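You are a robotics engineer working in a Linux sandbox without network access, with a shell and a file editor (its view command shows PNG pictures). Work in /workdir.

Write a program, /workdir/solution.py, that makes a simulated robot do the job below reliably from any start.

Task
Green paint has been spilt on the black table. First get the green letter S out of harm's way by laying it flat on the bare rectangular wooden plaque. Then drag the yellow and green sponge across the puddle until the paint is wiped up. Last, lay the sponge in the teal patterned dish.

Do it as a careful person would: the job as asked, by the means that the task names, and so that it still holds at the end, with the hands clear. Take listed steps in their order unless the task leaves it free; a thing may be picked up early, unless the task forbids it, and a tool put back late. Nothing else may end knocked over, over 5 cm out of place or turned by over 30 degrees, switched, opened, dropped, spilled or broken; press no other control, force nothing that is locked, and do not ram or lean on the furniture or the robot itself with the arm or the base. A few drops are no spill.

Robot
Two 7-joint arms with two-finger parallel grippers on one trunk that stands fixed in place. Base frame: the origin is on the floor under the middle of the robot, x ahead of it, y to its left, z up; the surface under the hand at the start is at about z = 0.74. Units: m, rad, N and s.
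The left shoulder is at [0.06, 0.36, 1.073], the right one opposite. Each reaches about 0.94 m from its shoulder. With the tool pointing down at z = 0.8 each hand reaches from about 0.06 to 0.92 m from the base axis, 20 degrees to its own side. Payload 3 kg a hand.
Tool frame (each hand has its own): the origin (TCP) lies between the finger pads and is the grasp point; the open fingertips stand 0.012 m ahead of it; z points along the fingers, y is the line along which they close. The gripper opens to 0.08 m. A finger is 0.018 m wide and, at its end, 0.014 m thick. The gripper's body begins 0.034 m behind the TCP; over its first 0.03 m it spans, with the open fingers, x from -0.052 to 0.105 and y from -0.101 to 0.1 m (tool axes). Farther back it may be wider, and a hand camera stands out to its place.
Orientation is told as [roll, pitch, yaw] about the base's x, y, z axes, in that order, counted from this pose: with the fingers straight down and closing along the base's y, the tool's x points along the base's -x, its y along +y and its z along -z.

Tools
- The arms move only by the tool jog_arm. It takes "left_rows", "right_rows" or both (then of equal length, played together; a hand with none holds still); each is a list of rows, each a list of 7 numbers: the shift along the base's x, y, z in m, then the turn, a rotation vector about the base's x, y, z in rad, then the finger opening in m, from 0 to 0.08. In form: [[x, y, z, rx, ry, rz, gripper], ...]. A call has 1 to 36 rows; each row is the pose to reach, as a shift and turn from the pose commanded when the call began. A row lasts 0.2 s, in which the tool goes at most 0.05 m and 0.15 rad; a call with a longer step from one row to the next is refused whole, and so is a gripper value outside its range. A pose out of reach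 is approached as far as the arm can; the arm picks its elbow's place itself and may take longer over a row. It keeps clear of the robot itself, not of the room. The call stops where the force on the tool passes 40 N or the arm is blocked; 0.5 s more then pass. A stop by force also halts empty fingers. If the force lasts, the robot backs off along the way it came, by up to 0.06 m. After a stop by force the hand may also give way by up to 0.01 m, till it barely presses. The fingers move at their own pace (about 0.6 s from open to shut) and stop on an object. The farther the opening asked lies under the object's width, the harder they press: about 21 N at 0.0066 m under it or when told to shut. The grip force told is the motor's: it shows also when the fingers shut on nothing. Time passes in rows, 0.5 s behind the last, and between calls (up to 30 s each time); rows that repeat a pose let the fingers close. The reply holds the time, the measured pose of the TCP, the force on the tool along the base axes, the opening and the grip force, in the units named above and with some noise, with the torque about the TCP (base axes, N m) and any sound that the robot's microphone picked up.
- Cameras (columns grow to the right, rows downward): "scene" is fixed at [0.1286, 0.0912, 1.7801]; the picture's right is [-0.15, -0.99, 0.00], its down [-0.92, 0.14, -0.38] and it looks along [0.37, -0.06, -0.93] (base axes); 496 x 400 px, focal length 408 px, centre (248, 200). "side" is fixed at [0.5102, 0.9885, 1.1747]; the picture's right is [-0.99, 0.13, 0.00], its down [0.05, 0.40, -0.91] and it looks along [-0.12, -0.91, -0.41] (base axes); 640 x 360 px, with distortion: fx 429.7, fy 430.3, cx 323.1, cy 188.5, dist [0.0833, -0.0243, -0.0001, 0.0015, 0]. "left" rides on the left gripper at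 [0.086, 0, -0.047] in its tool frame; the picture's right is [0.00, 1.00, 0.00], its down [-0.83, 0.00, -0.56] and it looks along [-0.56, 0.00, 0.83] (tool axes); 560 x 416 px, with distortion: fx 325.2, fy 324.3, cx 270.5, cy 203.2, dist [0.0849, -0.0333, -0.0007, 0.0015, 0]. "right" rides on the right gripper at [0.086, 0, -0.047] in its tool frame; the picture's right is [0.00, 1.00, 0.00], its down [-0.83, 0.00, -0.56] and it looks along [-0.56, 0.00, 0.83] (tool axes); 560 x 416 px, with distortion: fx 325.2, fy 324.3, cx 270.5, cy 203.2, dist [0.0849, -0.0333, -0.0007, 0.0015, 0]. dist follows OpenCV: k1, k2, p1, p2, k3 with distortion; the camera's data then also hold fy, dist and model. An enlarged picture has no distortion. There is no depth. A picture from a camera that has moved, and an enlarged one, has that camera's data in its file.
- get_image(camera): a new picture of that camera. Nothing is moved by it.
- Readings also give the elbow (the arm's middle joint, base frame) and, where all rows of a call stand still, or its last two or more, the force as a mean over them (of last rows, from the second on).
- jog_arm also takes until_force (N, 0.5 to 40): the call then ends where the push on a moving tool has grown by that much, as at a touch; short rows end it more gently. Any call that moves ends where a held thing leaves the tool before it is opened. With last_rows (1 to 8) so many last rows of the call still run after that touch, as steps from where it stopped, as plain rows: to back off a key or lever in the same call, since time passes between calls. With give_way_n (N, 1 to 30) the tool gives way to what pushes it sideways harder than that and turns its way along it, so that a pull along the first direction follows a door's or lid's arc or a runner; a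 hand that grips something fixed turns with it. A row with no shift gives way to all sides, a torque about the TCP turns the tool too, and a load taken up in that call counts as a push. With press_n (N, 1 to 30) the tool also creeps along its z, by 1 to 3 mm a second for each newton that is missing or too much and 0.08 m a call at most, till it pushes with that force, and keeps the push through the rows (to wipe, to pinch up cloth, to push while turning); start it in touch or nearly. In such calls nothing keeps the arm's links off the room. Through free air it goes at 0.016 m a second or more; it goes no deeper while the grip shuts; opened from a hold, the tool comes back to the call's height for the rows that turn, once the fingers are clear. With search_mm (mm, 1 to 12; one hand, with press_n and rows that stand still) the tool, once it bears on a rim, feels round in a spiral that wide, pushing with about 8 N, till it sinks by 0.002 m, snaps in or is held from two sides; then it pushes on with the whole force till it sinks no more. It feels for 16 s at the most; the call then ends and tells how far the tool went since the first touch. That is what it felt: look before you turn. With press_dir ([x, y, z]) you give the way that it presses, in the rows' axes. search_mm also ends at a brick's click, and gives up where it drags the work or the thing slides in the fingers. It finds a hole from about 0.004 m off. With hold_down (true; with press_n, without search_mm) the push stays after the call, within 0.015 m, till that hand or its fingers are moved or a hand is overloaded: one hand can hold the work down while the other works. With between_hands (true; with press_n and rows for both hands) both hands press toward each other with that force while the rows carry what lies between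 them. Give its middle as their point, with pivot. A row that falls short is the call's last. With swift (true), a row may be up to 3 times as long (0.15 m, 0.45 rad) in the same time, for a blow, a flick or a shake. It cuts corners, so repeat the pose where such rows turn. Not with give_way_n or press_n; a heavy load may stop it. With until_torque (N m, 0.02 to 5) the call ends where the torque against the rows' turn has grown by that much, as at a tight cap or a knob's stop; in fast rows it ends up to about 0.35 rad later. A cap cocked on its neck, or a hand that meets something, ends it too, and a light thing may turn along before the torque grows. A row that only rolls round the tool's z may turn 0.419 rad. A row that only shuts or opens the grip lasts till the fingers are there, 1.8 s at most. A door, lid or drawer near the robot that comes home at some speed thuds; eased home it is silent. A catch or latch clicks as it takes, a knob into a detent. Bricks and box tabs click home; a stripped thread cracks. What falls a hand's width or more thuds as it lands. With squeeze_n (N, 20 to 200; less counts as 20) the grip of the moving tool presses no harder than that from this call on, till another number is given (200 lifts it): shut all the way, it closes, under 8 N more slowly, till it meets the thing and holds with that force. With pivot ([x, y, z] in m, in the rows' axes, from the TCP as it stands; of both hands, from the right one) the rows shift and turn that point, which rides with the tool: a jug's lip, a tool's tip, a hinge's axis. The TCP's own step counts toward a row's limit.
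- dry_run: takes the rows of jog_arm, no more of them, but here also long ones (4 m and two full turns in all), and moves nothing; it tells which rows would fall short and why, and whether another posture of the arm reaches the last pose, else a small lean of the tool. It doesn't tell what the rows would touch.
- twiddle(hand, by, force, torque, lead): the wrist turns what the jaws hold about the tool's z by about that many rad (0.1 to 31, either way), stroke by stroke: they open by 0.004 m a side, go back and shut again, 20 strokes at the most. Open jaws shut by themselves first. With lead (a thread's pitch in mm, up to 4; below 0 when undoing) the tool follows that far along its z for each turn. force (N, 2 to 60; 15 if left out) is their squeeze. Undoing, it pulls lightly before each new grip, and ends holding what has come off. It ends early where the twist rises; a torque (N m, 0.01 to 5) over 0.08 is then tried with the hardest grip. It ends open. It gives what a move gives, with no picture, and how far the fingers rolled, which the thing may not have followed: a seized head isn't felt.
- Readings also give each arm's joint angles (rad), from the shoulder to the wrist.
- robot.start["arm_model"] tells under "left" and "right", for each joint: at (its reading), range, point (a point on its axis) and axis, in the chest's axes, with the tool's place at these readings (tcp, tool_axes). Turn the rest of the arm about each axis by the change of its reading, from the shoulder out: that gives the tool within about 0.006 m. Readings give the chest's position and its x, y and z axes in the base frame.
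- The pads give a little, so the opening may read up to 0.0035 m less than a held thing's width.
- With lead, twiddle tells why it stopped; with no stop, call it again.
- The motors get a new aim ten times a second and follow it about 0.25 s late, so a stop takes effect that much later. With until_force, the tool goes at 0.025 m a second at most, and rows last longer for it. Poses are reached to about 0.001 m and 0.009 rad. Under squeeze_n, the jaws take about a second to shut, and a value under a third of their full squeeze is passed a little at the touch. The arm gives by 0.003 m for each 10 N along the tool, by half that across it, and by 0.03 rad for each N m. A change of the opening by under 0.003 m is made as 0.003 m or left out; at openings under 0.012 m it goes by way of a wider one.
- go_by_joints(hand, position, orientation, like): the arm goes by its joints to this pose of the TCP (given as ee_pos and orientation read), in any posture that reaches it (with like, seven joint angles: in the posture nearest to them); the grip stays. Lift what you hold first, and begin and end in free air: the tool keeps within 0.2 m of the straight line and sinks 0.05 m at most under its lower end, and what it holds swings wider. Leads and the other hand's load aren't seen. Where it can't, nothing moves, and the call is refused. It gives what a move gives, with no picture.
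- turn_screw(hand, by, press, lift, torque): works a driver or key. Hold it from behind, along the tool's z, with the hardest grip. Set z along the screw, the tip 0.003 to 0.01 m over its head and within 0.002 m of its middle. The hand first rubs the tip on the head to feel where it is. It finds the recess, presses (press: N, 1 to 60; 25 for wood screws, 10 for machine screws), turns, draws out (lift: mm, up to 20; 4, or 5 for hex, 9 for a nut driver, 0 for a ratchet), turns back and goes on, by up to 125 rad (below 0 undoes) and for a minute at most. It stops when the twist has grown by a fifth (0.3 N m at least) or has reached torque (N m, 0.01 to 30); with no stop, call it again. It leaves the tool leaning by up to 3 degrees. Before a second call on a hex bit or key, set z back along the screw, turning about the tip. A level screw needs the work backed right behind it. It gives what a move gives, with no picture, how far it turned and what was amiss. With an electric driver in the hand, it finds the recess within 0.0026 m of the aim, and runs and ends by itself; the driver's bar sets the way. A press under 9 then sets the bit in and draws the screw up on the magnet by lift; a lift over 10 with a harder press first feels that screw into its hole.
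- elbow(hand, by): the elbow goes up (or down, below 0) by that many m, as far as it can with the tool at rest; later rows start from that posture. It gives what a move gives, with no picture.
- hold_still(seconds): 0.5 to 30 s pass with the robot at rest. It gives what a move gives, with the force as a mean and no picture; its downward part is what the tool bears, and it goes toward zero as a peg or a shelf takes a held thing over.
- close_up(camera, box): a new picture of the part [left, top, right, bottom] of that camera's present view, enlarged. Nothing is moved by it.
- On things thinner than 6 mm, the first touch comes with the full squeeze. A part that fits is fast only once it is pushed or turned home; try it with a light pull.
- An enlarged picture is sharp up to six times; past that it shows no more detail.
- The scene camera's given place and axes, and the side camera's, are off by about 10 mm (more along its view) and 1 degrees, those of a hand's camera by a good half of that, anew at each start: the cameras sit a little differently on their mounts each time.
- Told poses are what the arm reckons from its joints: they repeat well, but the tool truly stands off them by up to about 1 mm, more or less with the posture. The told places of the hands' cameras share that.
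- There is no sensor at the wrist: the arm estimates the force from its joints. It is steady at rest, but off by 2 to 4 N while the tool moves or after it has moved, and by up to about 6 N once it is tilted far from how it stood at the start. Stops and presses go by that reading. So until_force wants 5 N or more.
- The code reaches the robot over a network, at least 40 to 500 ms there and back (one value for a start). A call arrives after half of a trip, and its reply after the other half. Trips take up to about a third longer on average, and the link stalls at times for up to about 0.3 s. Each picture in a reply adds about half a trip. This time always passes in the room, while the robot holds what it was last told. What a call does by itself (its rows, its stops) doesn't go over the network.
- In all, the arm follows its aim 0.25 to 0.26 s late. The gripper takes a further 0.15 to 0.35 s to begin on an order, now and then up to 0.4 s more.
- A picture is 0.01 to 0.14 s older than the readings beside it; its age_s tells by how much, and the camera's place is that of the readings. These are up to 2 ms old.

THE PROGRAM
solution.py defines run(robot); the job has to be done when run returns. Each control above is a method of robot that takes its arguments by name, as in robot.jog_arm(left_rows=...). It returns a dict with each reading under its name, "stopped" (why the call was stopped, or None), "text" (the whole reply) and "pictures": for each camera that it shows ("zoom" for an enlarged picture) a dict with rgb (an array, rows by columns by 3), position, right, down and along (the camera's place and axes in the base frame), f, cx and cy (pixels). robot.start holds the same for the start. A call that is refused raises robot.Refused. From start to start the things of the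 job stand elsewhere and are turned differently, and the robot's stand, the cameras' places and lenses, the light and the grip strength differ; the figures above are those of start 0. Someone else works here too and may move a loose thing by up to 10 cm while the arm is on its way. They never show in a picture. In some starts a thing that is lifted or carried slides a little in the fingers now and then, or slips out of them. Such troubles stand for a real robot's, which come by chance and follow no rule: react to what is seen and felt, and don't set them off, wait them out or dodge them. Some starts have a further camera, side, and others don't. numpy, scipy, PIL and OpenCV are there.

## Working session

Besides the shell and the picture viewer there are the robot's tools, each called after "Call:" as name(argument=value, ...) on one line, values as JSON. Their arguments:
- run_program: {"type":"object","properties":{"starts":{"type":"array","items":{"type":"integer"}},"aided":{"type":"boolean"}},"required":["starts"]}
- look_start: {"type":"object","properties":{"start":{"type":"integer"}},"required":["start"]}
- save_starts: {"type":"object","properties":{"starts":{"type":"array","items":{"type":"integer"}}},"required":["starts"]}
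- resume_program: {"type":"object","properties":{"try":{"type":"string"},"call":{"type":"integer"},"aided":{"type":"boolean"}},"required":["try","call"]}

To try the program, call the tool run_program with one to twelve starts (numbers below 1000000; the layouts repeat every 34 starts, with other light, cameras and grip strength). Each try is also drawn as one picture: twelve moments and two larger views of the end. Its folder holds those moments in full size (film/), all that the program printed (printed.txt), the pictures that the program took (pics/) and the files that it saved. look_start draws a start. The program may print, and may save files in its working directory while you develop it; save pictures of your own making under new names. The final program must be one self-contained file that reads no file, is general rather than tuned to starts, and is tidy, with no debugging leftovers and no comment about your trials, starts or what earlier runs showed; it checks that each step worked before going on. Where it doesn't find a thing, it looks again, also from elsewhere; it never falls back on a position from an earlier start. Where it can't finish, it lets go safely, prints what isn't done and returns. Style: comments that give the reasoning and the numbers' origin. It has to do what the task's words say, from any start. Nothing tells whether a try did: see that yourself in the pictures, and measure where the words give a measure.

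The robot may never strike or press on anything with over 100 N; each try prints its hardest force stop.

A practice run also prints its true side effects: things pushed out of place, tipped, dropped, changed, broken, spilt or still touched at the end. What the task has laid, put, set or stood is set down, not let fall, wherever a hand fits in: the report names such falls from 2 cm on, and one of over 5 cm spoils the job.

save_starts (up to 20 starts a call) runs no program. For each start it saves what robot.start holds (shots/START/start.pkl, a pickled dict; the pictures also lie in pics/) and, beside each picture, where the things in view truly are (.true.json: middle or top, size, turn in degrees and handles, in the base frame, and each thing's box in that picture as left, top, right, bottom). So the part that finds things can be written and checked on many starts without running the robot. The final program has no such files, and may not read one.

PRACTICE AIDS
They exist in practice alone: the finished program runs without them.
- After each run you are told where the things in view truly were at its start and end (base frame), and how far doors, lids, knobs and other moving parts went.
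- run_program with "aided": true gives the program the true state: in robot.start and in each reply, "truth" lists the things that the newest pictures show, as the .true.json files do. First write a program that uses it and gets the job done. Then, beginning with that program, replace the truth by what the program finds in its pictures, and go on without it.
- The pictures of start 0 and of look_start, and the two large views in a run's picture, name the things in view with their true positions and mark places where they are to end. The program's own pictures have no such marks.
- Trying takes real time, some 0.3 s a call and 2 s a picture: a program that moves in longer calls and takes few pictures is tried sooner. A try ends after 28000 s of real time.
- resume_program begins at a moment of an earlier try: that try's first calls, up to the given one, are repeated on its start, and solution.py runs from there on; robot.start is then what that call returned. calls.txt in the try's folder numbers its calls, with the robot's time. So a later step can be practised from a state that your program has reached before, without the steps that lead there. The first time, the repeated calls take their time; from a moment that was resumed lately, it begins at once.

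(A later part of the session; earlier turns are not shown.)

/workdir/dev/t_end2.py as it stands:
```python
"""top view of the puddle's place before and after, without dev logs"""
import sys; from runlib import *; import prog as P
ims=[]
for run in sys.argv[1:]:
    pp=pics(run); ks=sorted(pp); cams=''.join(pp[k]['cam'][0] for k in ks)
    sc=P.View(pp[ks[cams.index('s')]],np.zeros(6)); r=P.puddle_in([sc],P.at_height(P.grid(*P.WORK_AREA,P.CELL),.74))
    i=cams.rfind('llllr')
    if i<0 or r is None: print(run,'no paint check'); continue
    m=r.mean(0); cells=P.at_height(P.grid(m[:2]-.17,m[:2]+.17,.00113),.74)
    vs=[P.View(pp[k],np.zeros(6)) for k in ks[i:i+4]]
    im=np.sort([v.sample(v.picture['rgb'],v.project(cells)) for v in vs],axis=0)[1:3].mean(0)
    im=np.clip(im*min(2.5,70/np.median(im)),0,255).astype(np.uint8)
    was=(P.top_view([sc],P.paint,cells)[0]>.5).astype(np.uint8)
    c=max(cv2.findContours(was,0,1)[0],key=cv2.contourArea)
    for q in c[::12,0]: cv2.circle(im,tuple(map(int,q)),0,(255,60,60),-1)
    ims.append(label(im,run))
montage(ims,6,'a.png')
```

Call:
run_program(starts=[276,277,278,279,280,281,282,283,284,285,286,287])

```text
start 276: the program ran to its end; ended at 409 s after 166 calls; force stops 0; side effects: none; picture: runs/036_start276/film.png
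truly, at the start (base frame, m): daisy letter middle [0.688, 0.024, 0.758], turned -90.0 degrees; bare plaque middle [0.467, 0.421, 0.749], turned -109.0 degrees; sponge middle [0.511, -0.165, 0.756]; patterned dish top [0.471, -0.422, 0.745], turned 107.0 degrees; mosaic letter middle [0.668, 0.323, 0.755], turned -90.0 degrees; stencilled serif letter middle [0.563, 0.157, 0.755], turned -90.0 degrees; tub lid middle [0.754, 0.161, 0.789], turned -144.0 degrees; filler tub middle [0.754, 0.161, 0.765], turned -144.0 degrees; stencilled tee letter middle [0.665, 0.449, 0.755], turned -90.0 degrees; patterned dish middle [0.471, -0.422, 0.75], turned 107.0 degrees; jar lid middle [0.917, 0.334, 0.819], turned -155.0 degrees; jar lid middle [0.878, 0.083, 0.805], turned -97.0 degrees; sage paint jar middle [0.917, 0.334, 0.782], turned -155.0 degrees; mint paint jar middle [0.878, 0.083, 0.775], turned -97.0 degrees; flowered mug middle [0.761, -0.145, 0.791], turned -154.0 degrees; filler crumb middle [0.662, -0.082, 0.741], turned -39.0 degrees
truly, at the end (base frame, m): daisy letter middle [0.466, 0.421, 0.776], turned -17.0 degrees; bare plaque middle [0.467, 0.421, 0.749], turned -109.0 degrees; sponge middle [0.472, -0.422, 0.761]; patterned dish top [0.471, -0.422, 0.745], turned 108.0 degrees; filler crumb middle [0.586, 0.539, 0.741], turned 14.0 degrees; patterned dish middle [0.471, -0.422, 0.75], turned 108.0 degrees; stencilled tee letter middle [0.665, 0.449, 0.755], turned -90.0 degrees
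truly, parts that move: phone cover turns from 0 (shut) to 175 (open) degrees: -0 at the start, -0 to -0 on the way, -0 at the end
Done.

start 277: the program ran to its end; ended at 414 s after 157 calls; force stops 0; side effects: none; picture: runs/036_start277/film.png
truly, at the start (base frame, m): daisy letter middle [0.688, 0.024, 0.758], turned -90.0 degrees; bare plaque middle [0.465, 0.34, 0.749], turned -94.0 degrees; sponge middle [0.512, -0.115, 0.756]; patterned dish top [0.445, -0.286, 0.745], turned -92.0 degrees; flowered mug middle [0.761, -0.145, 0.791], turned -154.0 degrees; patterned dish middle [0.445, -0.286, 0.75], turned -92.0 degrees; stencilled serif letter middle [0.563, 0.156, 0.755], turned -90.0 degrees; filler crumb middle [0.519, 0.202, 0.741], turned -90.0 degrees; filler crumb middle [0.662, -0.082, 0.741], turned -39.0 degrees; mosaic letter middle [0.668, 0.322, 0.755], turned -90.0 degrees; tub lid middle [0.754, 0.16, 0.789], turned -144.0 degrees; filler tub middle [0.754, 0.16, 0.765], turned -144.0 degrees; stencilled tee letter middle [0.665, 0.449, 0.755], turned -90.0 degrees; painted crate middle [0.93, -0.389, 0.829], turned -150.0 degrees; filler crumb middle [0.586, 0.539, 0.741], turned 14.0 degrees; jar lid middle [0.878, 0.082, 0.805], turned -97.0 degrees
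truly, at the end (base frame, m): daisy letter middle [0.466, 0.339, 0.776], turned -4.0 degrees; bare plaque middle [0.465, 0.34, 0.749], turned -94.0 degrees; sponge middle [0.444, -0.285, 0.761]; patterned dish top [0.445, -0.286, 0.745], turned -92.0 degrees; stencilled tee letter middle [0.665, 0.449, 0.755], turned -90.0 degrees; patterned dish middle [0.445, -0.286, 0.75], turned -92.0 degrees
truly, parts that move: phone cover turns from 0 (shut) to 175 (open) degrees: -0 at the start, -0 to -0 on the way, -0 at the end
Done.

start 278: the program ran to its end; ended at 531 s after 193 calls; force stops 0; side effects: none; picture: runs/036_start278/film.png
truly, at the start (base frame, m): daisy letter middle [0.738, -0.026, 0.758], turned -90.0 degrees; bare plaque middle [0.519, 0.319, 0.749], turned 29.0 degrees; sponge middle [0.489, -0.134, 0.756]; patterned dish top [0.548, -0.353, 0.745], turned 78.0 degrees; filler crumb middle [0.569, 0.152, 0.741], turned -90.0 degrees; stencilled serif letter middle [0.613, 0.106, 0.755], turned -90.0 degrees; flowered mug middle [0.811, -0.195, 0.791], turned -154.0 degrees; mosaic letter middle [0.718, 0.272, 0.755], turned -90.0 degrees; patterned dish middle [0.548, -0.353, 0.75], turned 78.0 degrees; filler crumb middle [0.712, -0.132, 0.741], turned -39.0 degrees; tub lid middle [0.804, 0.11, 0.789], turned -144.0 degrees; stencilled tee letter middle [0.715, 0.399, 0.755], turned -90.0 degrees; filler tub middle [0.804, 0.11, 0.765], turned -144.0 degrees
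truly, at the end (base frame, m): daisy letter middle [0.518, 0.319, 0.776], turned -60.0 degrees; bare plaque middle [0.519, 0.319, 0.749], turned 29.0 degrees; sponge middle [0.548, -0.354, 0.761]; patterned dish top [0.548, -0.353, 0.745], turned 78.0 degrees; patterned dish middle [0.548, -0.353, 0.75], turned 78.0 degrees
truly, parts that move: phone cover turns from 0 (shut) to 175 (open) degrees: -0 at the start, -0 to -0 on the way, -0 at the end
the letter S slipped out of the fingers
Done.

start 279: the program ran to its end; ended at 402 s after 159 calls; force stops 0; side effects: none; picture: runs/036_start279/film.png
truly, at the start (base frame, m): daisy letter middle [0.688, 0.024, 0.758], turned -90.0 degrees; bare plaque middle [0.447, 0.42, 0.749], turned -92.0 degrees; sponge middle [0.426, -0.094, 0.756]; patterned dish top [0.502, -0.337, 0.745], turned 98.0 degrees; filler crumb middle [0.519, 0.202, 0.741], turned -90.0 degrees; stencilled serif letter middle [0.563, 0.156, 0.755], turned -90.0 degrees; patterned dish middle [0.502, -0.337, 0.75], turned 98.0 degrees; mosaic letter middle [0.668, 0.322, 0.755], turned -90.0 degrees; flowered mug middle [0.761, -0.145, 0.791], turned -154.0 degrees; filler crumb middle [0.662, -0.082, 0.741], turned -39.0 degrees; tub lid middle [0.754, 0.16, 0.789], turned -144.0 degrees; stencilled tee letter middle [0.665, 0.449, 0.755], turned -90.0 degrees; filler tub middle [0.754, 0.16, 0.765], turned -144.0 degrees; painted crate middle [0.93, -0.389, 0.829], turned -150.0 degrees
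truly, at the end (base frame, m): daisy letter middle [0.446, 0.419, 0.776], turned -2.0 degrees; bare plaque middle [0.447, 0.42, 0.749], turned -92.0 degrees; sponge middle [0.502, -0.336, 0.761]; patterned dish top [0.502, -0.337, 0.745], turned 98.0 degrees; filler crumb middle [0.586, 0.539, 0.741], turned 14.0 degrees; stencilled tee letter middle [0.665, 0.449, 0.755], turned -90.0 degrees; patterned dish middle [0.502, -0.337, 0.75], turned 98.0 degrees
truly, parts that move: phone cover turns from 0 (shut) to 175 (open) degrees: -0 at the start, -0 to -0 on the way, -0 at the end
Done.

start 280: the program ran to its end; ended at 468 s after 190 calls; force stops 0; side effects: none; picture: runs/036_start280/film.png
truly, at the start (base frame, m): daisy letter middle [0.638, 0.024, 0.758], turned -90.0 degrees; bare plaque middle [0.44, 0.37, 0.749], turned -90.0 degrees; sponge middle [0.429, -0.142, 0.756]; patterned dish top [0.459, -0.39, 0.745], turned -67.0 degrees; stencilled serif letter middle [0.513, 0.156, 0.755], turned -90.0 degrees; filler crumb middle [0.469, 0.202, 0.741], turned -90.0 degrees; tub lid middle [0.704, 0.16, 0.789], turned -144.0 degrees; mosaic letter middle [0.618, 0.322, 0.755], turned -90.0 degrees; filler tub middle [0.704, 0.16, 0.765], turned -144.0 degrees; patterned dish middle [0.459, -0.39, 0.75], turned -67.0 degrees; stencilled tee letter middle [0.615, 0.449, 0.755], turned -90.0 degrees; flowered mug middle [0.711, -0.145, 0.791], turned -154.0 degrees; jar lid middle [0.828, 0.082, 0.805], turned -97.0 degrees; filler crumb middle [0.612, -0.082, 0.741], turned -39.0 degrees; mint paint jar middle [0.828, 0.082, 0.775], turned -97.0 degrees; jar lid middle [0.867, 0.334, 0.819], turned -155.0 degrees
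truly, at the end (base frame, m): daisy letter middle [0.439, 0.368, 0.776], turned 0.0 degrees; bare plaque middle [0.44, 0.37, 0.749], turned -90.0 degrees; sponge middle [0.455, -0.377, 0.761]; patterned dish top [0.459, -0.39, 0.745], turned -67.0 degrees; patterned dish middle [0.459, -0.39, 0.75], turned -67.0 degrees; stencilled tee letter middle [0.615, 0.449, 0.755], turned -90.0 degrees; mosaic letter middle [0.618, 0.322, 0.755], turned -90.0 degrees
truly, parts that move: phone cover turns from 0 (shut) to 175 (open) degrees: -0 at the start, -0 to -0 on the way, -0 at the end
the letter S has moved
Done.

start 281: the program ran to its end; ended at 410 s after 157 calls; force stops 0; side effects: none; picture: runs/036_start281/film.png
truly, at the start (base frame, m): daisy letter middle [0.563, 0.017, 0.758], turned -93.0 degrees; bare plaque middle [0.381, 0.34, 0.749], turned 85.0 degrees; sponge middle [0.349, -0.122, 0.756]; patterned dish top [0.398, -0.374, 0.745], turned 83.0 degrees; tub lid middle [0.654, 0.161, 0.789], turned -144.0 degrees; filler tub middle [0.654, 0.161, 0.765], turned -144.0 degrees; flowered mug middle [0.661, -0.145, 0.791], turned -154.0 degrees; jar lid middle [0.778, 0.083, 0.805], turned -97.0 degrees; mosaic letter middle [0.568, 0.323, 0.755], turned -90.0 degrees; stencilled serif letter middle [0.463, 0.157, 0.755], turned -90.0 degrees; painted crate middle [0.83, -0.389, 0.829], turned -150.0 degrees; bottle cap middle [0.895, 0.049, 0.934], turned -119.0 degrees; jar lid middle [0.817, 0.334, 0.819], turned -155.0 degrees; mint paint jar middle [0.778, 0.083, 0.775], turned -97.0 degrees; black paintbrush middle [0.893, 0.178, 0.829], turned -129.0 degrees; flat paintbrush middle [0.881, 0.131, 0.808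], turned 21.0 degrees
truly, at the end (base frame, m): daisy letter middle [0.379, 0.34, 0.776], turned -2.0 degrees; bare plaque middle [0.381, 0.34, 0.749], turned 85.0 degrees; sponge middle [0.399, -0.375, 0.761]; patterned dish top [0.398, -0.374, 0.745], turned 83.0 degrees; stencilled tee letter middle [0.565, 0.449, 0.755], turned -90.0 degrees; patterned dish middle [0.398, -0.374, 0.75], turned 83.0 degrees; mosaic letter middle [0.568, 0.323, 0.755], turned -90.0 degrees; banding wheel head middle [0.69, 0.86, 0.792], turned to -0.0 degrees (shut 0.0, open 360.0)
truly, parts that move: banding wheel head turns from 0 (shut) to 360 (open) degrees: -0 at the start, -0 to -0 on the way, -0 at the end; phone cover turns from 0 (shut) to 175 (open) degrees: -0 at the start, -0 to -0 on the way, -0 at the end
Done.

start 282: the program ran to its end; ended at 356 s after 145 calls; force stops 0; side effects: none; picture: runs/036_start282/film.png
truly, at the start (base frame, m): daisy letter middle [0.743, 0.014, 0.758], turned -89.0 degrees; bare plaque middle [0.51, 0.339, 0.749], turned 12.0 degrees; sponge middle [0.594, -0.173, 0.756]; patterned dish top [0.561, -0.38, 0.745], turned 94.0 degrees; stencilled serif letter middle [0.613, 0.156, 0.755], turned -90.0 degrees; filler crumb middle [0.569, 0.202, 0.741], turned -90.0 degrees; tub lid middle [0.804, 0.16, 0.789], turned -144.0 degrees; patterned dish middle [0.561, -0.38, 0.75], turned 94.0 degrees; mosaic letter middle [0.718, 0.322, 0.755], turned -90.0 degrees; filler tub middle [0.804, 0.16, 0.765], turned -144.0 degrees; filler crumb middle [0.712, -0.082, 0.741], turned -39.0 degrees; flowered mug middle [0.811, -0.145, 0.791], turned -154.0 degrees; stencilled tee letter middle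 [0.715, 0.449, 0.755], turned -90.0 degrees; jar lid middle [0.928, 0.082, 0.805], turned -97.0 degrees; mint paint jar middle [0.928, 0.082, 0.775], turned -97.0 degrees; jar lid middle [0.967, 0.334, 0.819], turned -155.0 degrees
truly, at the end (base frame, m): daisy letter middle [0.509, 0.34, 0.776], turned -77.0 degrees; bare plaque middle [0.51, 0.339, 0.749], turned 12.0 degrees; sponge middle [0.557, -0.337, 0.761]; patterned dish top [0.561, -0.38, 0.745], turned 94.0 degrees; patterned dish middle [0.561, -0.38, 0.75], turned 94.0 degrees; stencilled tee letter middle [0.715, 0.449, 0.755], turned -90.0 degrees
truly, parts that move: phone cover turns from 0 (shut) to 175 (open) degrees: -0 at the start, -0 to -0 on the way, -0 at the end
Done.

start 283: the program ran to its end; ended at 349 s after 149 calls; force stops 0; side effects: none; picture: runs/036_start283/film.png
truly, at the start (base frame, m): daisy letter middle [0.677, 0.054, 0.758], turned -77.0 degrees; bare plaque middle [0.451, 0.391, 0.749], turned -179.0 degrees; sponge middle [0.517, -0.118, 0.756]; patterned dish top [0.474, -0.271, 0.745], turned 7.0 degrees; tub lid middle [0.754, 0.21, 0.789], turned -144.0 degrees; flowered mug middle [0.761, -0.095, 0.791], turned -154.0 degrees; mosaic letter middle [0.668, 0.372, 0.755], turned -90.0 degrees; stencilled serif letter middle [0.563, 0.206, 0.755], turned -90.0 degrees; filler tub middle [0.754, 0.21, 0.765], turned -144.0 degrees; filler crumb middle [0.662, -0.032, 0.741], turned -39.0 degrees; patterned dish middle [0.474, -0.271, 0.75], turned 7.0 degrees; stencilled tee letter middle [0.665, 0.499, 0.755], turned -90.0 degrees; jar lid middle [0.878, 0.132, 0.805], turned -97.0 degrees; jar lid middle [0.917,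 0.384, 0.819], turned -155.0 degrees; painted crate middle [0.93, -0.339, 0.829], turned -150.0 degrees; mint paint jar middle [0.878, 0.132, 0.775], turned -97.0 degrees
truly, at the end (base frame, m): daisy letter middle [0.45, 0.393, 0.776], turned -85.0 degrees; bare plaque middle [0.451, 0.391, 0.749], turned -179.0 degrees; sponge middle [0.474, -0.27, 0.761]; patterned dish top [0.474, -0.271, 0.745], turned 7.0 degrees; stencilled tee letter middle [0.665, 0.499, 0.755], turned -90.0 degrees; mosaic letter middle [0.668, 0.372, 0.755], turned -90.0 degrees; patterned dish middle [0.474, -0.271, 0.75], turned 7.0 degrees
truly, parts that move: phone cover turns from 0 (shut) to 175 (open) degrees: -0 at the start, -0 to -0 on the way, -0 at the end
Done.

start 284: the program ran to its end; ended at 447 s after 194 calls; force stops 0; side effects: none; picture: runs/036_start284/film.png
truly, at the start (base frame, m): daisy letter middle [0.688, -0.026, 0.758], turned -90.0 degrees; bare plaque middle [0.468, 0.339, 0.749], turned 83.0 degrees; sponge middle [0.476, -0.192, 0.756]; patterned dish top [0.487, -0.433, 0.745], turned 126.0 degrees; mosaic letter middle [0.668, 0.273, 0.755], turned -90.0 degrees; flowered mug middle [0.761, -0.195, 0.791], turned -154.0 degrees; tub lid middle [0.754, 0.111, 0.789], turned -144.0 degrees; stencilled serif letter middle [0.563, 0.107, 0.755], turned -90.0 degrees; filler crumb middle [0.662, -0.132, 0.741], turned -39.0 degrees; filler tub middle [0.754, 0.111, 0.765], turned -144.0 degrees; stencilled tee letter middle [0.665, 0.399, 0.755], turned -90.0 degrees; patterned dish middle [0.487, -0.433, 0.75], turned 126.0 degrees; jar lid middle [0.917, 0.284, 0.819], turned -155.0 degrees; sage paint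 jar middle [0.917, 0.284, 0.782], turned -155.0 degrees; jar lid middle [0.878, 0.033, 0.805], turned -97.0 degrees; mint paint jar middle [0.878, 0.033, 0.775], turned -97.0 degrees
truly, at the end (base frame, m): daisy letter middle [0.466, 0.34, 0.776], turned -5.0 degrees; bare plaque middle [0.468, 0.339, 0.749], turned 83.0 degrees; sponge middle [0.488, -0.432, 0.761]; patterned dish top [0.487, -0.433, 0.745], turned 126.0 degrees; patterned dish middle [0.487, -0.433, 0.75], turned 126.0 degrees; filler crumb middle [0.586, 0.489, 0.741], turned 14.0 degrees; stencilled tee letter middle [0.665, 0.399, 0.755], turned -90.0 degrees
truly, parts that move: phone cover turns from 0 (shut) to 175 (open) degrees: -0 at the start, -0 to -0 on the way, -0 at the end
the letter S has moved
Done.

start 285: the program ran to its end; ended at 412 s after 163 calls; force stops 0; side effects: none; picture: runs/036_start285/film.png
truly, at the start (base frame, m): daisy letter middle [0.644, 0.042, 0.758], turned -89.0 degrees; bare plaque middle [0.447, 0.433, 0.749], turned 76.0 degrees; sponge middle [0.472, -0.058, 0.756]; patterned dish top [0.467, -0.334, 0.745], turned -83.0 degrees; stencilled serif letter middle [0.513, 0.206, 0.755], turned -90.0 degrees; tub lid middle [0.704, 0.21, 0.789], turned -144.0 degrees; filler tub middle [0.704, 0.21, 0.765], turned -144.0 degrees; flowered mug middle [0.711, -0.095, 0.791], turned -154.0 degrees; mosaic letter middle [0.618, 0.372, 0.755], turned -90.0 degrees; filler crumb middle [0.612, -0.032, 0.741], turned -39.0 degrees; jar lid middle [0.828, 0.132, 0.805], turned -97.0 degrees; patterned dish middle [0.467, -0.334, 0.75], turned -83.0 degrees; mint paint jar middle [0.828, 0.132, 0.775], turned -97.0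 degrees; stencilled tee letter middle [0.615, 0.499, 0.755], turned -90.0 degrees; jar lid middle [0.867, 0.384, 0.819], turned -155.0 degrees; painted crate middle [0.88, -0.339, 0.829], turned -150.0 degrees
truly, at the end (base frame, m): daisy letter middle [0.446, 0.433, 0.776], turned -14.0 degrees; bare plaque middle [0.447, 0.433, 0.749], turned 77.0 degrees; sponge middle [0.463, -0.291, 0.761]; patterned dish top [0.467, -0.334, 0.745], turned -83.0 degrees; filler crumb middle [0.536, 0.589, 0.741], turned 14.0 degrees; stencilled tee letter middle [0.615, 0.499, 0.755], turned -90.0 degrees; patterned dish middle [0.467, -0.334, 0.75], turned -83.0 degrees; mosaic letter middle [0.618, 0.372, 0.755], turned -90.0 degrees
truly, parts that move: phone cover turns from 0 (shut) to 175 (open) degrees: -0 at the start, -0 to -0 on the way, -0 at the end
Done.

start 286: the program ran to its end; ended at 388 s after 149 calls; force stops 0; side effects: none; picture: runs/036_start286/film.png
truly, at the start (base frame, m): daisy letter middle [0.688, 0.024, 0.758], turned -90.0 degrees; bare plaque middle [0.453, 0.345, 0.749], turned 94.0 degrees; sponge middle [0.457, -0.193, 0.756]; patterned dish top [0.48, -0.371, 0.745], turned -86.0 degrees; stencilled serif letter middle [0.563, 0.157, 0.755], turned -90.0 degrees; tub lid middle [0.754, 0.161, 0.789], turned -144.0 degrees; mosaic letter middle [0.668, 0.323, 0.755], turned -90.0 degrees; filler tub middle [0.754, 0.161, 0.765], turned -144.0 degrees; patterned dish middle [0.48, -0.371, 0.75], turned -86.0 degrees; jar lid middle [0.878, 0.083, 0.805], turned -97.0 degrees; stencilled tee letter middle [0.665, 0.449, 0.755], turned -90.0 degrees; flowered mug middle [0.761, -0.145, 0.791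], turned -154.0 degrees; mint paint jar middle [0.878, 0.083, 0.775], turned -97.0 degrees; jar lid middle [0.917, 0.334, 0.819], turned -155.0 degrees; filler crumb middle [0.662, -0.082, 0.741], turned -39.0 degrees; sage paint jar middle [0.917, 0.334, 0.782], turned -155.0 degrees
truly, at the end (base frame, m): daisy letter middle [0.452, 0.344, 0.776], turned 6.0 degrees; bare plaque middle [0.453, 0.345, 0.749], turned 94.0 degrees; sponge middle [0.479, -0.371, 0.761]; patterned dish top [0.48, -0.371, 0.745], turned -86.0 degrees; patterned dish middle [0.48, -0.371, 0.75], turned -86.0 degrees; stencilled tee letter middle [0.665, 0.449, 0.755], turned -90.0 degrees
truly, parts that move: phone cover turns from 0 (shut) to 175 (open) degrees: -0 at the start, -0 to -0 on the way, -0 at the end
Done.

start 287: the program ran to its end; ended at 456 s after 191 calls; force stops 0; side effects: none; picture: runs/036_start287/film.png
truly, at the start (base frame, m): daisy letter middle [0.638, 0.024, 0.758], turned -90.0 degrees; bare plaque middle [0.457, 0.407, 0.749], turned 93.0 degrees; sponge middle [0.513, -0.169, 0.756]; patterned dish top [0.388, -0.376, 0.745], turned -83.0 degrees; tub lid middle [0.704, 0.16, 0.789], turned -144.0 degrees; filler tub middle [0.704, 0.16, 0.765], turned -144.0 degrees; flowered mug middle [0.711, -0.145, 0.791], turned -154.0 degrees; jar lid middle [0.828, 0.082, 0.805], turned -97.0 degrees; mosaic letter middle [0.618, 0.322, 0.755], turned -90.0 degrees; filler crumb middle [0.612, -0.082, 0.741], turned -39.0 degrees; stencilled serif letter middle [0.513, 0.156, 0.755], turned -90.0 degrees; mint paint jar middle [0.828, 0.082, 0.775], turned -97.0 degrees; jar lid middle [0.867, 0.334, 0.819], turned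 -155.0 degrees; bottle cap middle [0.945, 0.048, 0.934], turned -119.0 degrees; black paintbrush middle [0.943, 0.178, 0.829], turned -129.0 degrees; patterned dish middle [0.388, -0.376, 0.75], turned -83.0 degrees
truly, at the end (base frame, m): daisy letter middle [0.456, 0.406, 0.776], turned 6.0 degrees; bare plaque middle [0.457, 0.407, 0.749], turned 93.0 degrees; sponge middle [0.388, -0.377, 0.761]; patterned dish top [0.388, -0.376, 0.745], turned -83.0 degrees; filler crumb middle [0.536, 0.539, 0.741], turned 14.0 degrees; stencilled tee letter middle [0.615, 0.449, 0.755], turned -90.0 degrees; patterned dish middle [0.388, -0.376, 0.75], turned -83.0 degrees; mosaic letter middle [0.618, 0.322, 0.755], turned -90.0 degrees
truly, parts that move: phone cover turns from 0 (shut) to 175 (open) degrees: -0 at the start, -0 to -0 on the way, -0 at the end
Done.
```

```bash
cd /workdir/dev && python t_end2.py $(cd ../runs; ls -d 035_* 036_*) && md5sum ../solution.py final_v3.py && grep -n "#" ../solution.py | grep -i -E "start [0-9]|trial|earlier run|debug|todo" ; tail -5 ../solution.py
python - <<'EOF'
import cv2, numpy as np, glob
ims=[]
for d in sorted(glob.glob('/workdir/runs/036_*')):
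    f=cv2.imread(d+'/film.png')[600:1000,72:568].copy(); cv2.putText(f,d.split('start')[1],(5,25),0,.8,(0,255,255),2); ims.append(f)
cv2.imwrite('/workdir/dev/b.png',np.vstack([np.hstack(ims[i:i+4]) for i in (0,4,8)]))
EOF
```

```text
a9a8dc4e96579e24c631cde4a14e1134  ../solution.py
a9a8dc4e96579e24c631cde4a14e1134  final_v3.py
    job.persist(job.withdraw)
    undone = [what for done, what in ((letter, "the letter S is not on the plaque"),
                                      (wiped, "the paint is not all wiped up"),
                                      (sponge, "the sponge is not in the dish")) if not done]
    print("Not done: " + "; ".join(undone) if undone else "Done.")
```

View /workdir/dev/a.png

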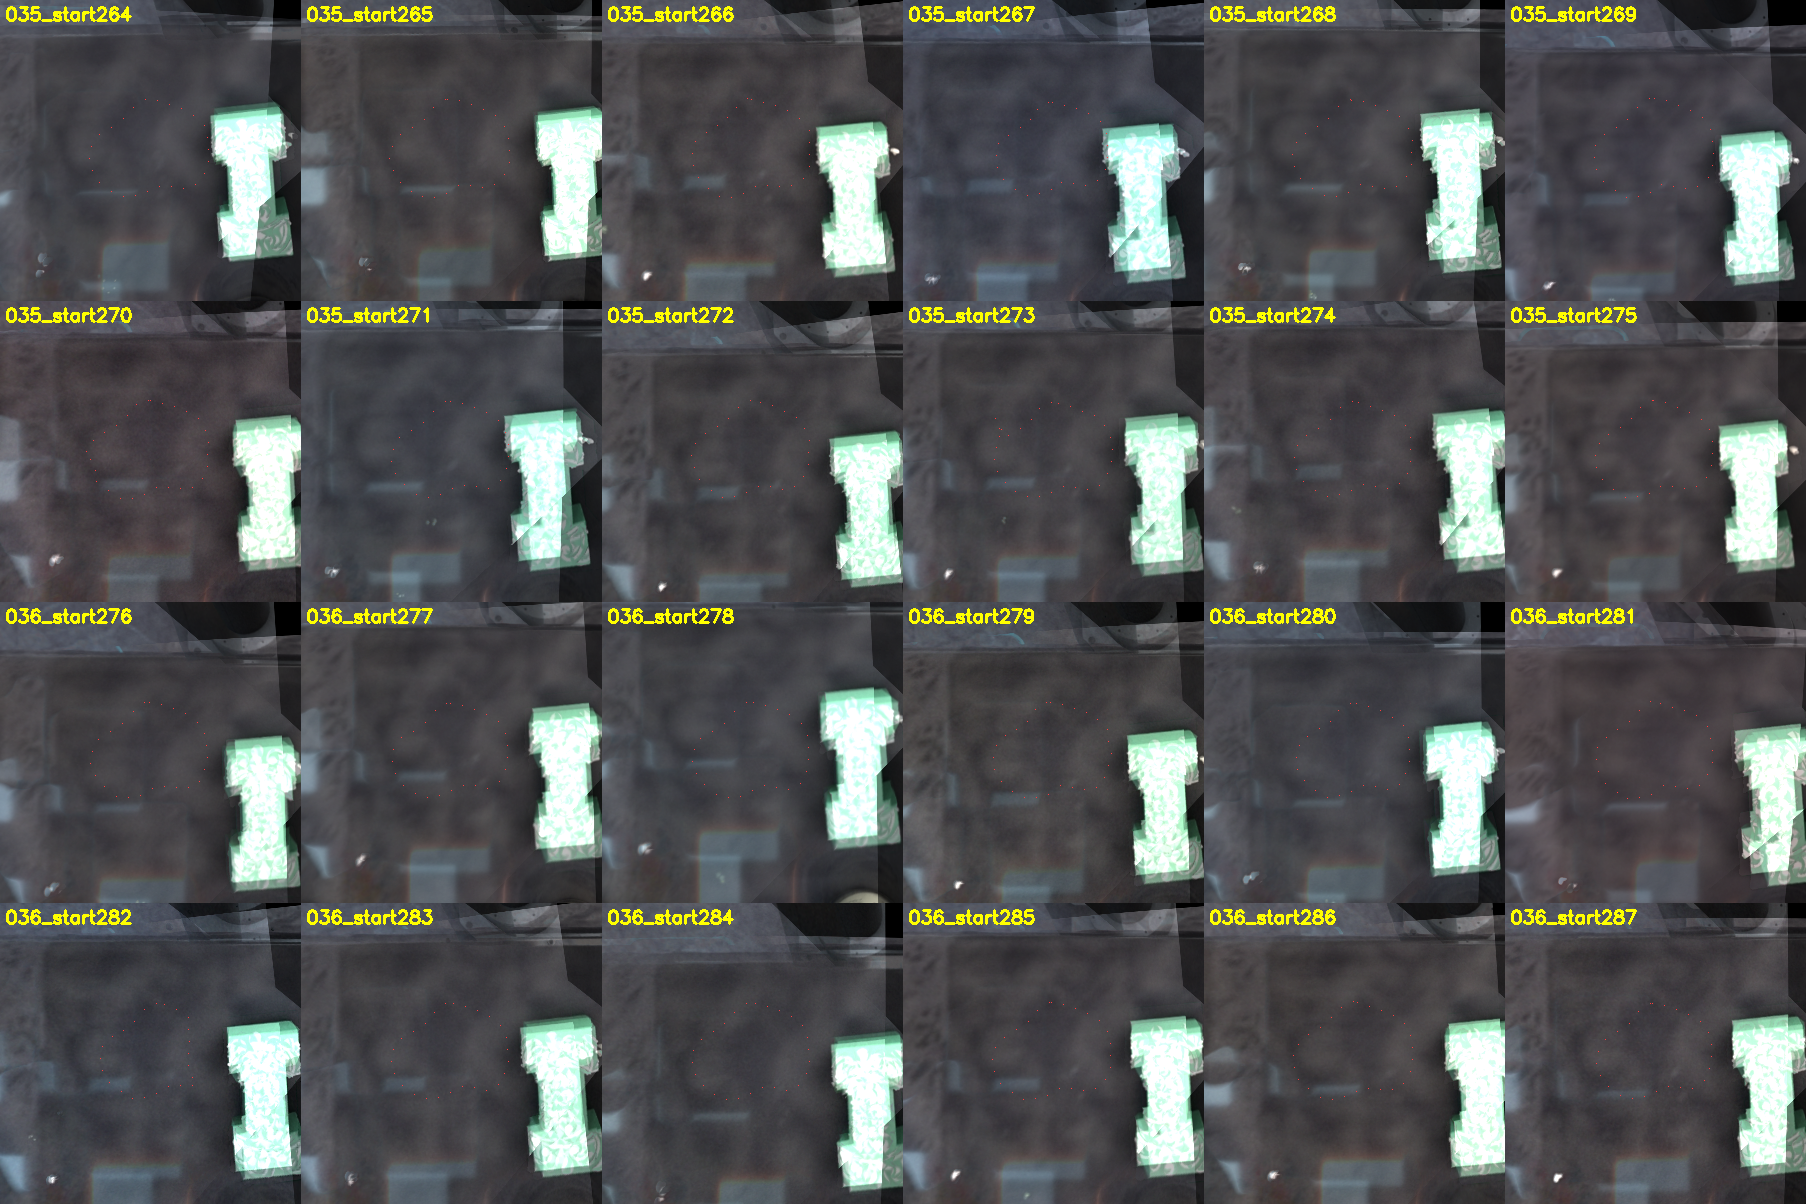

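View /workdir/dev/b.png

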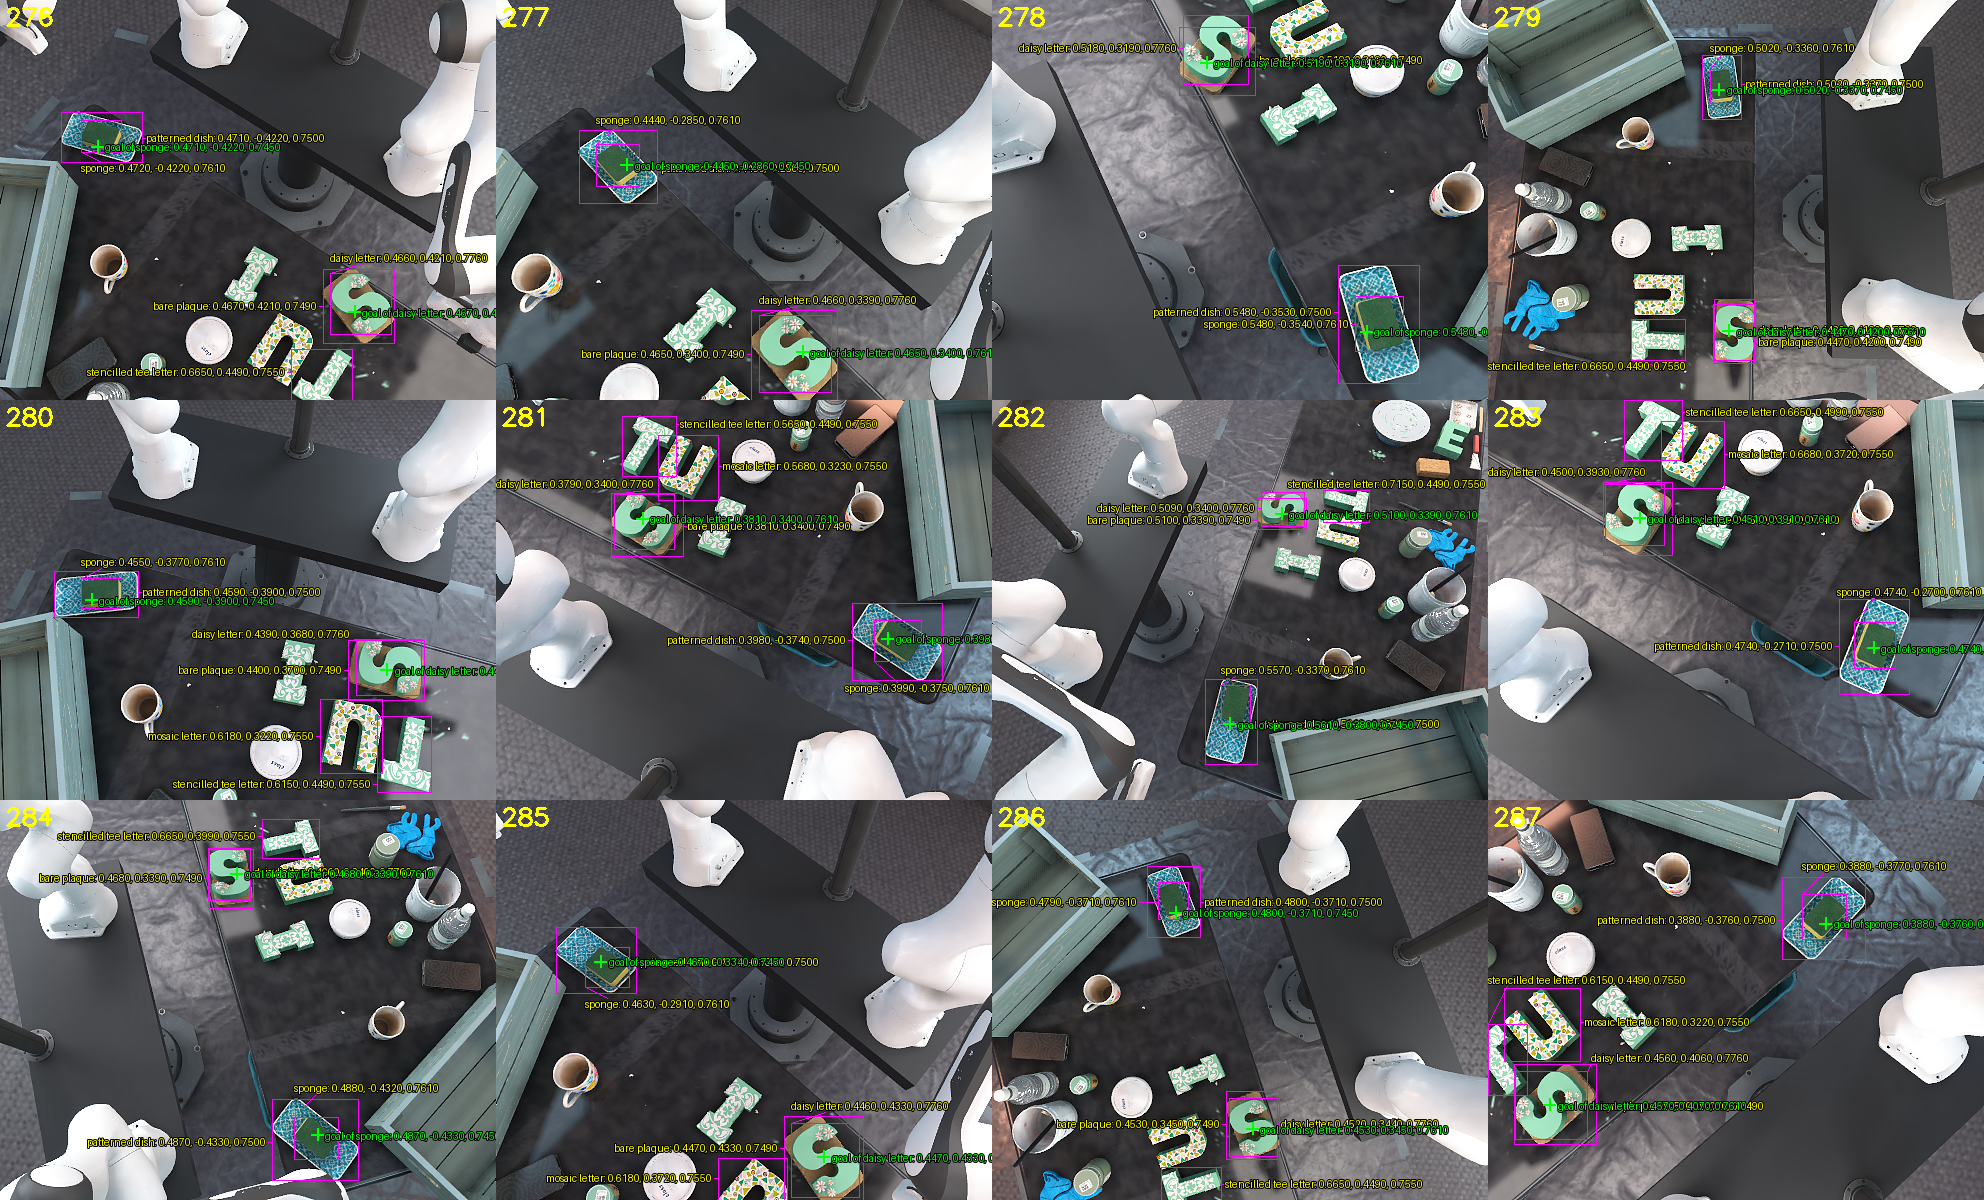

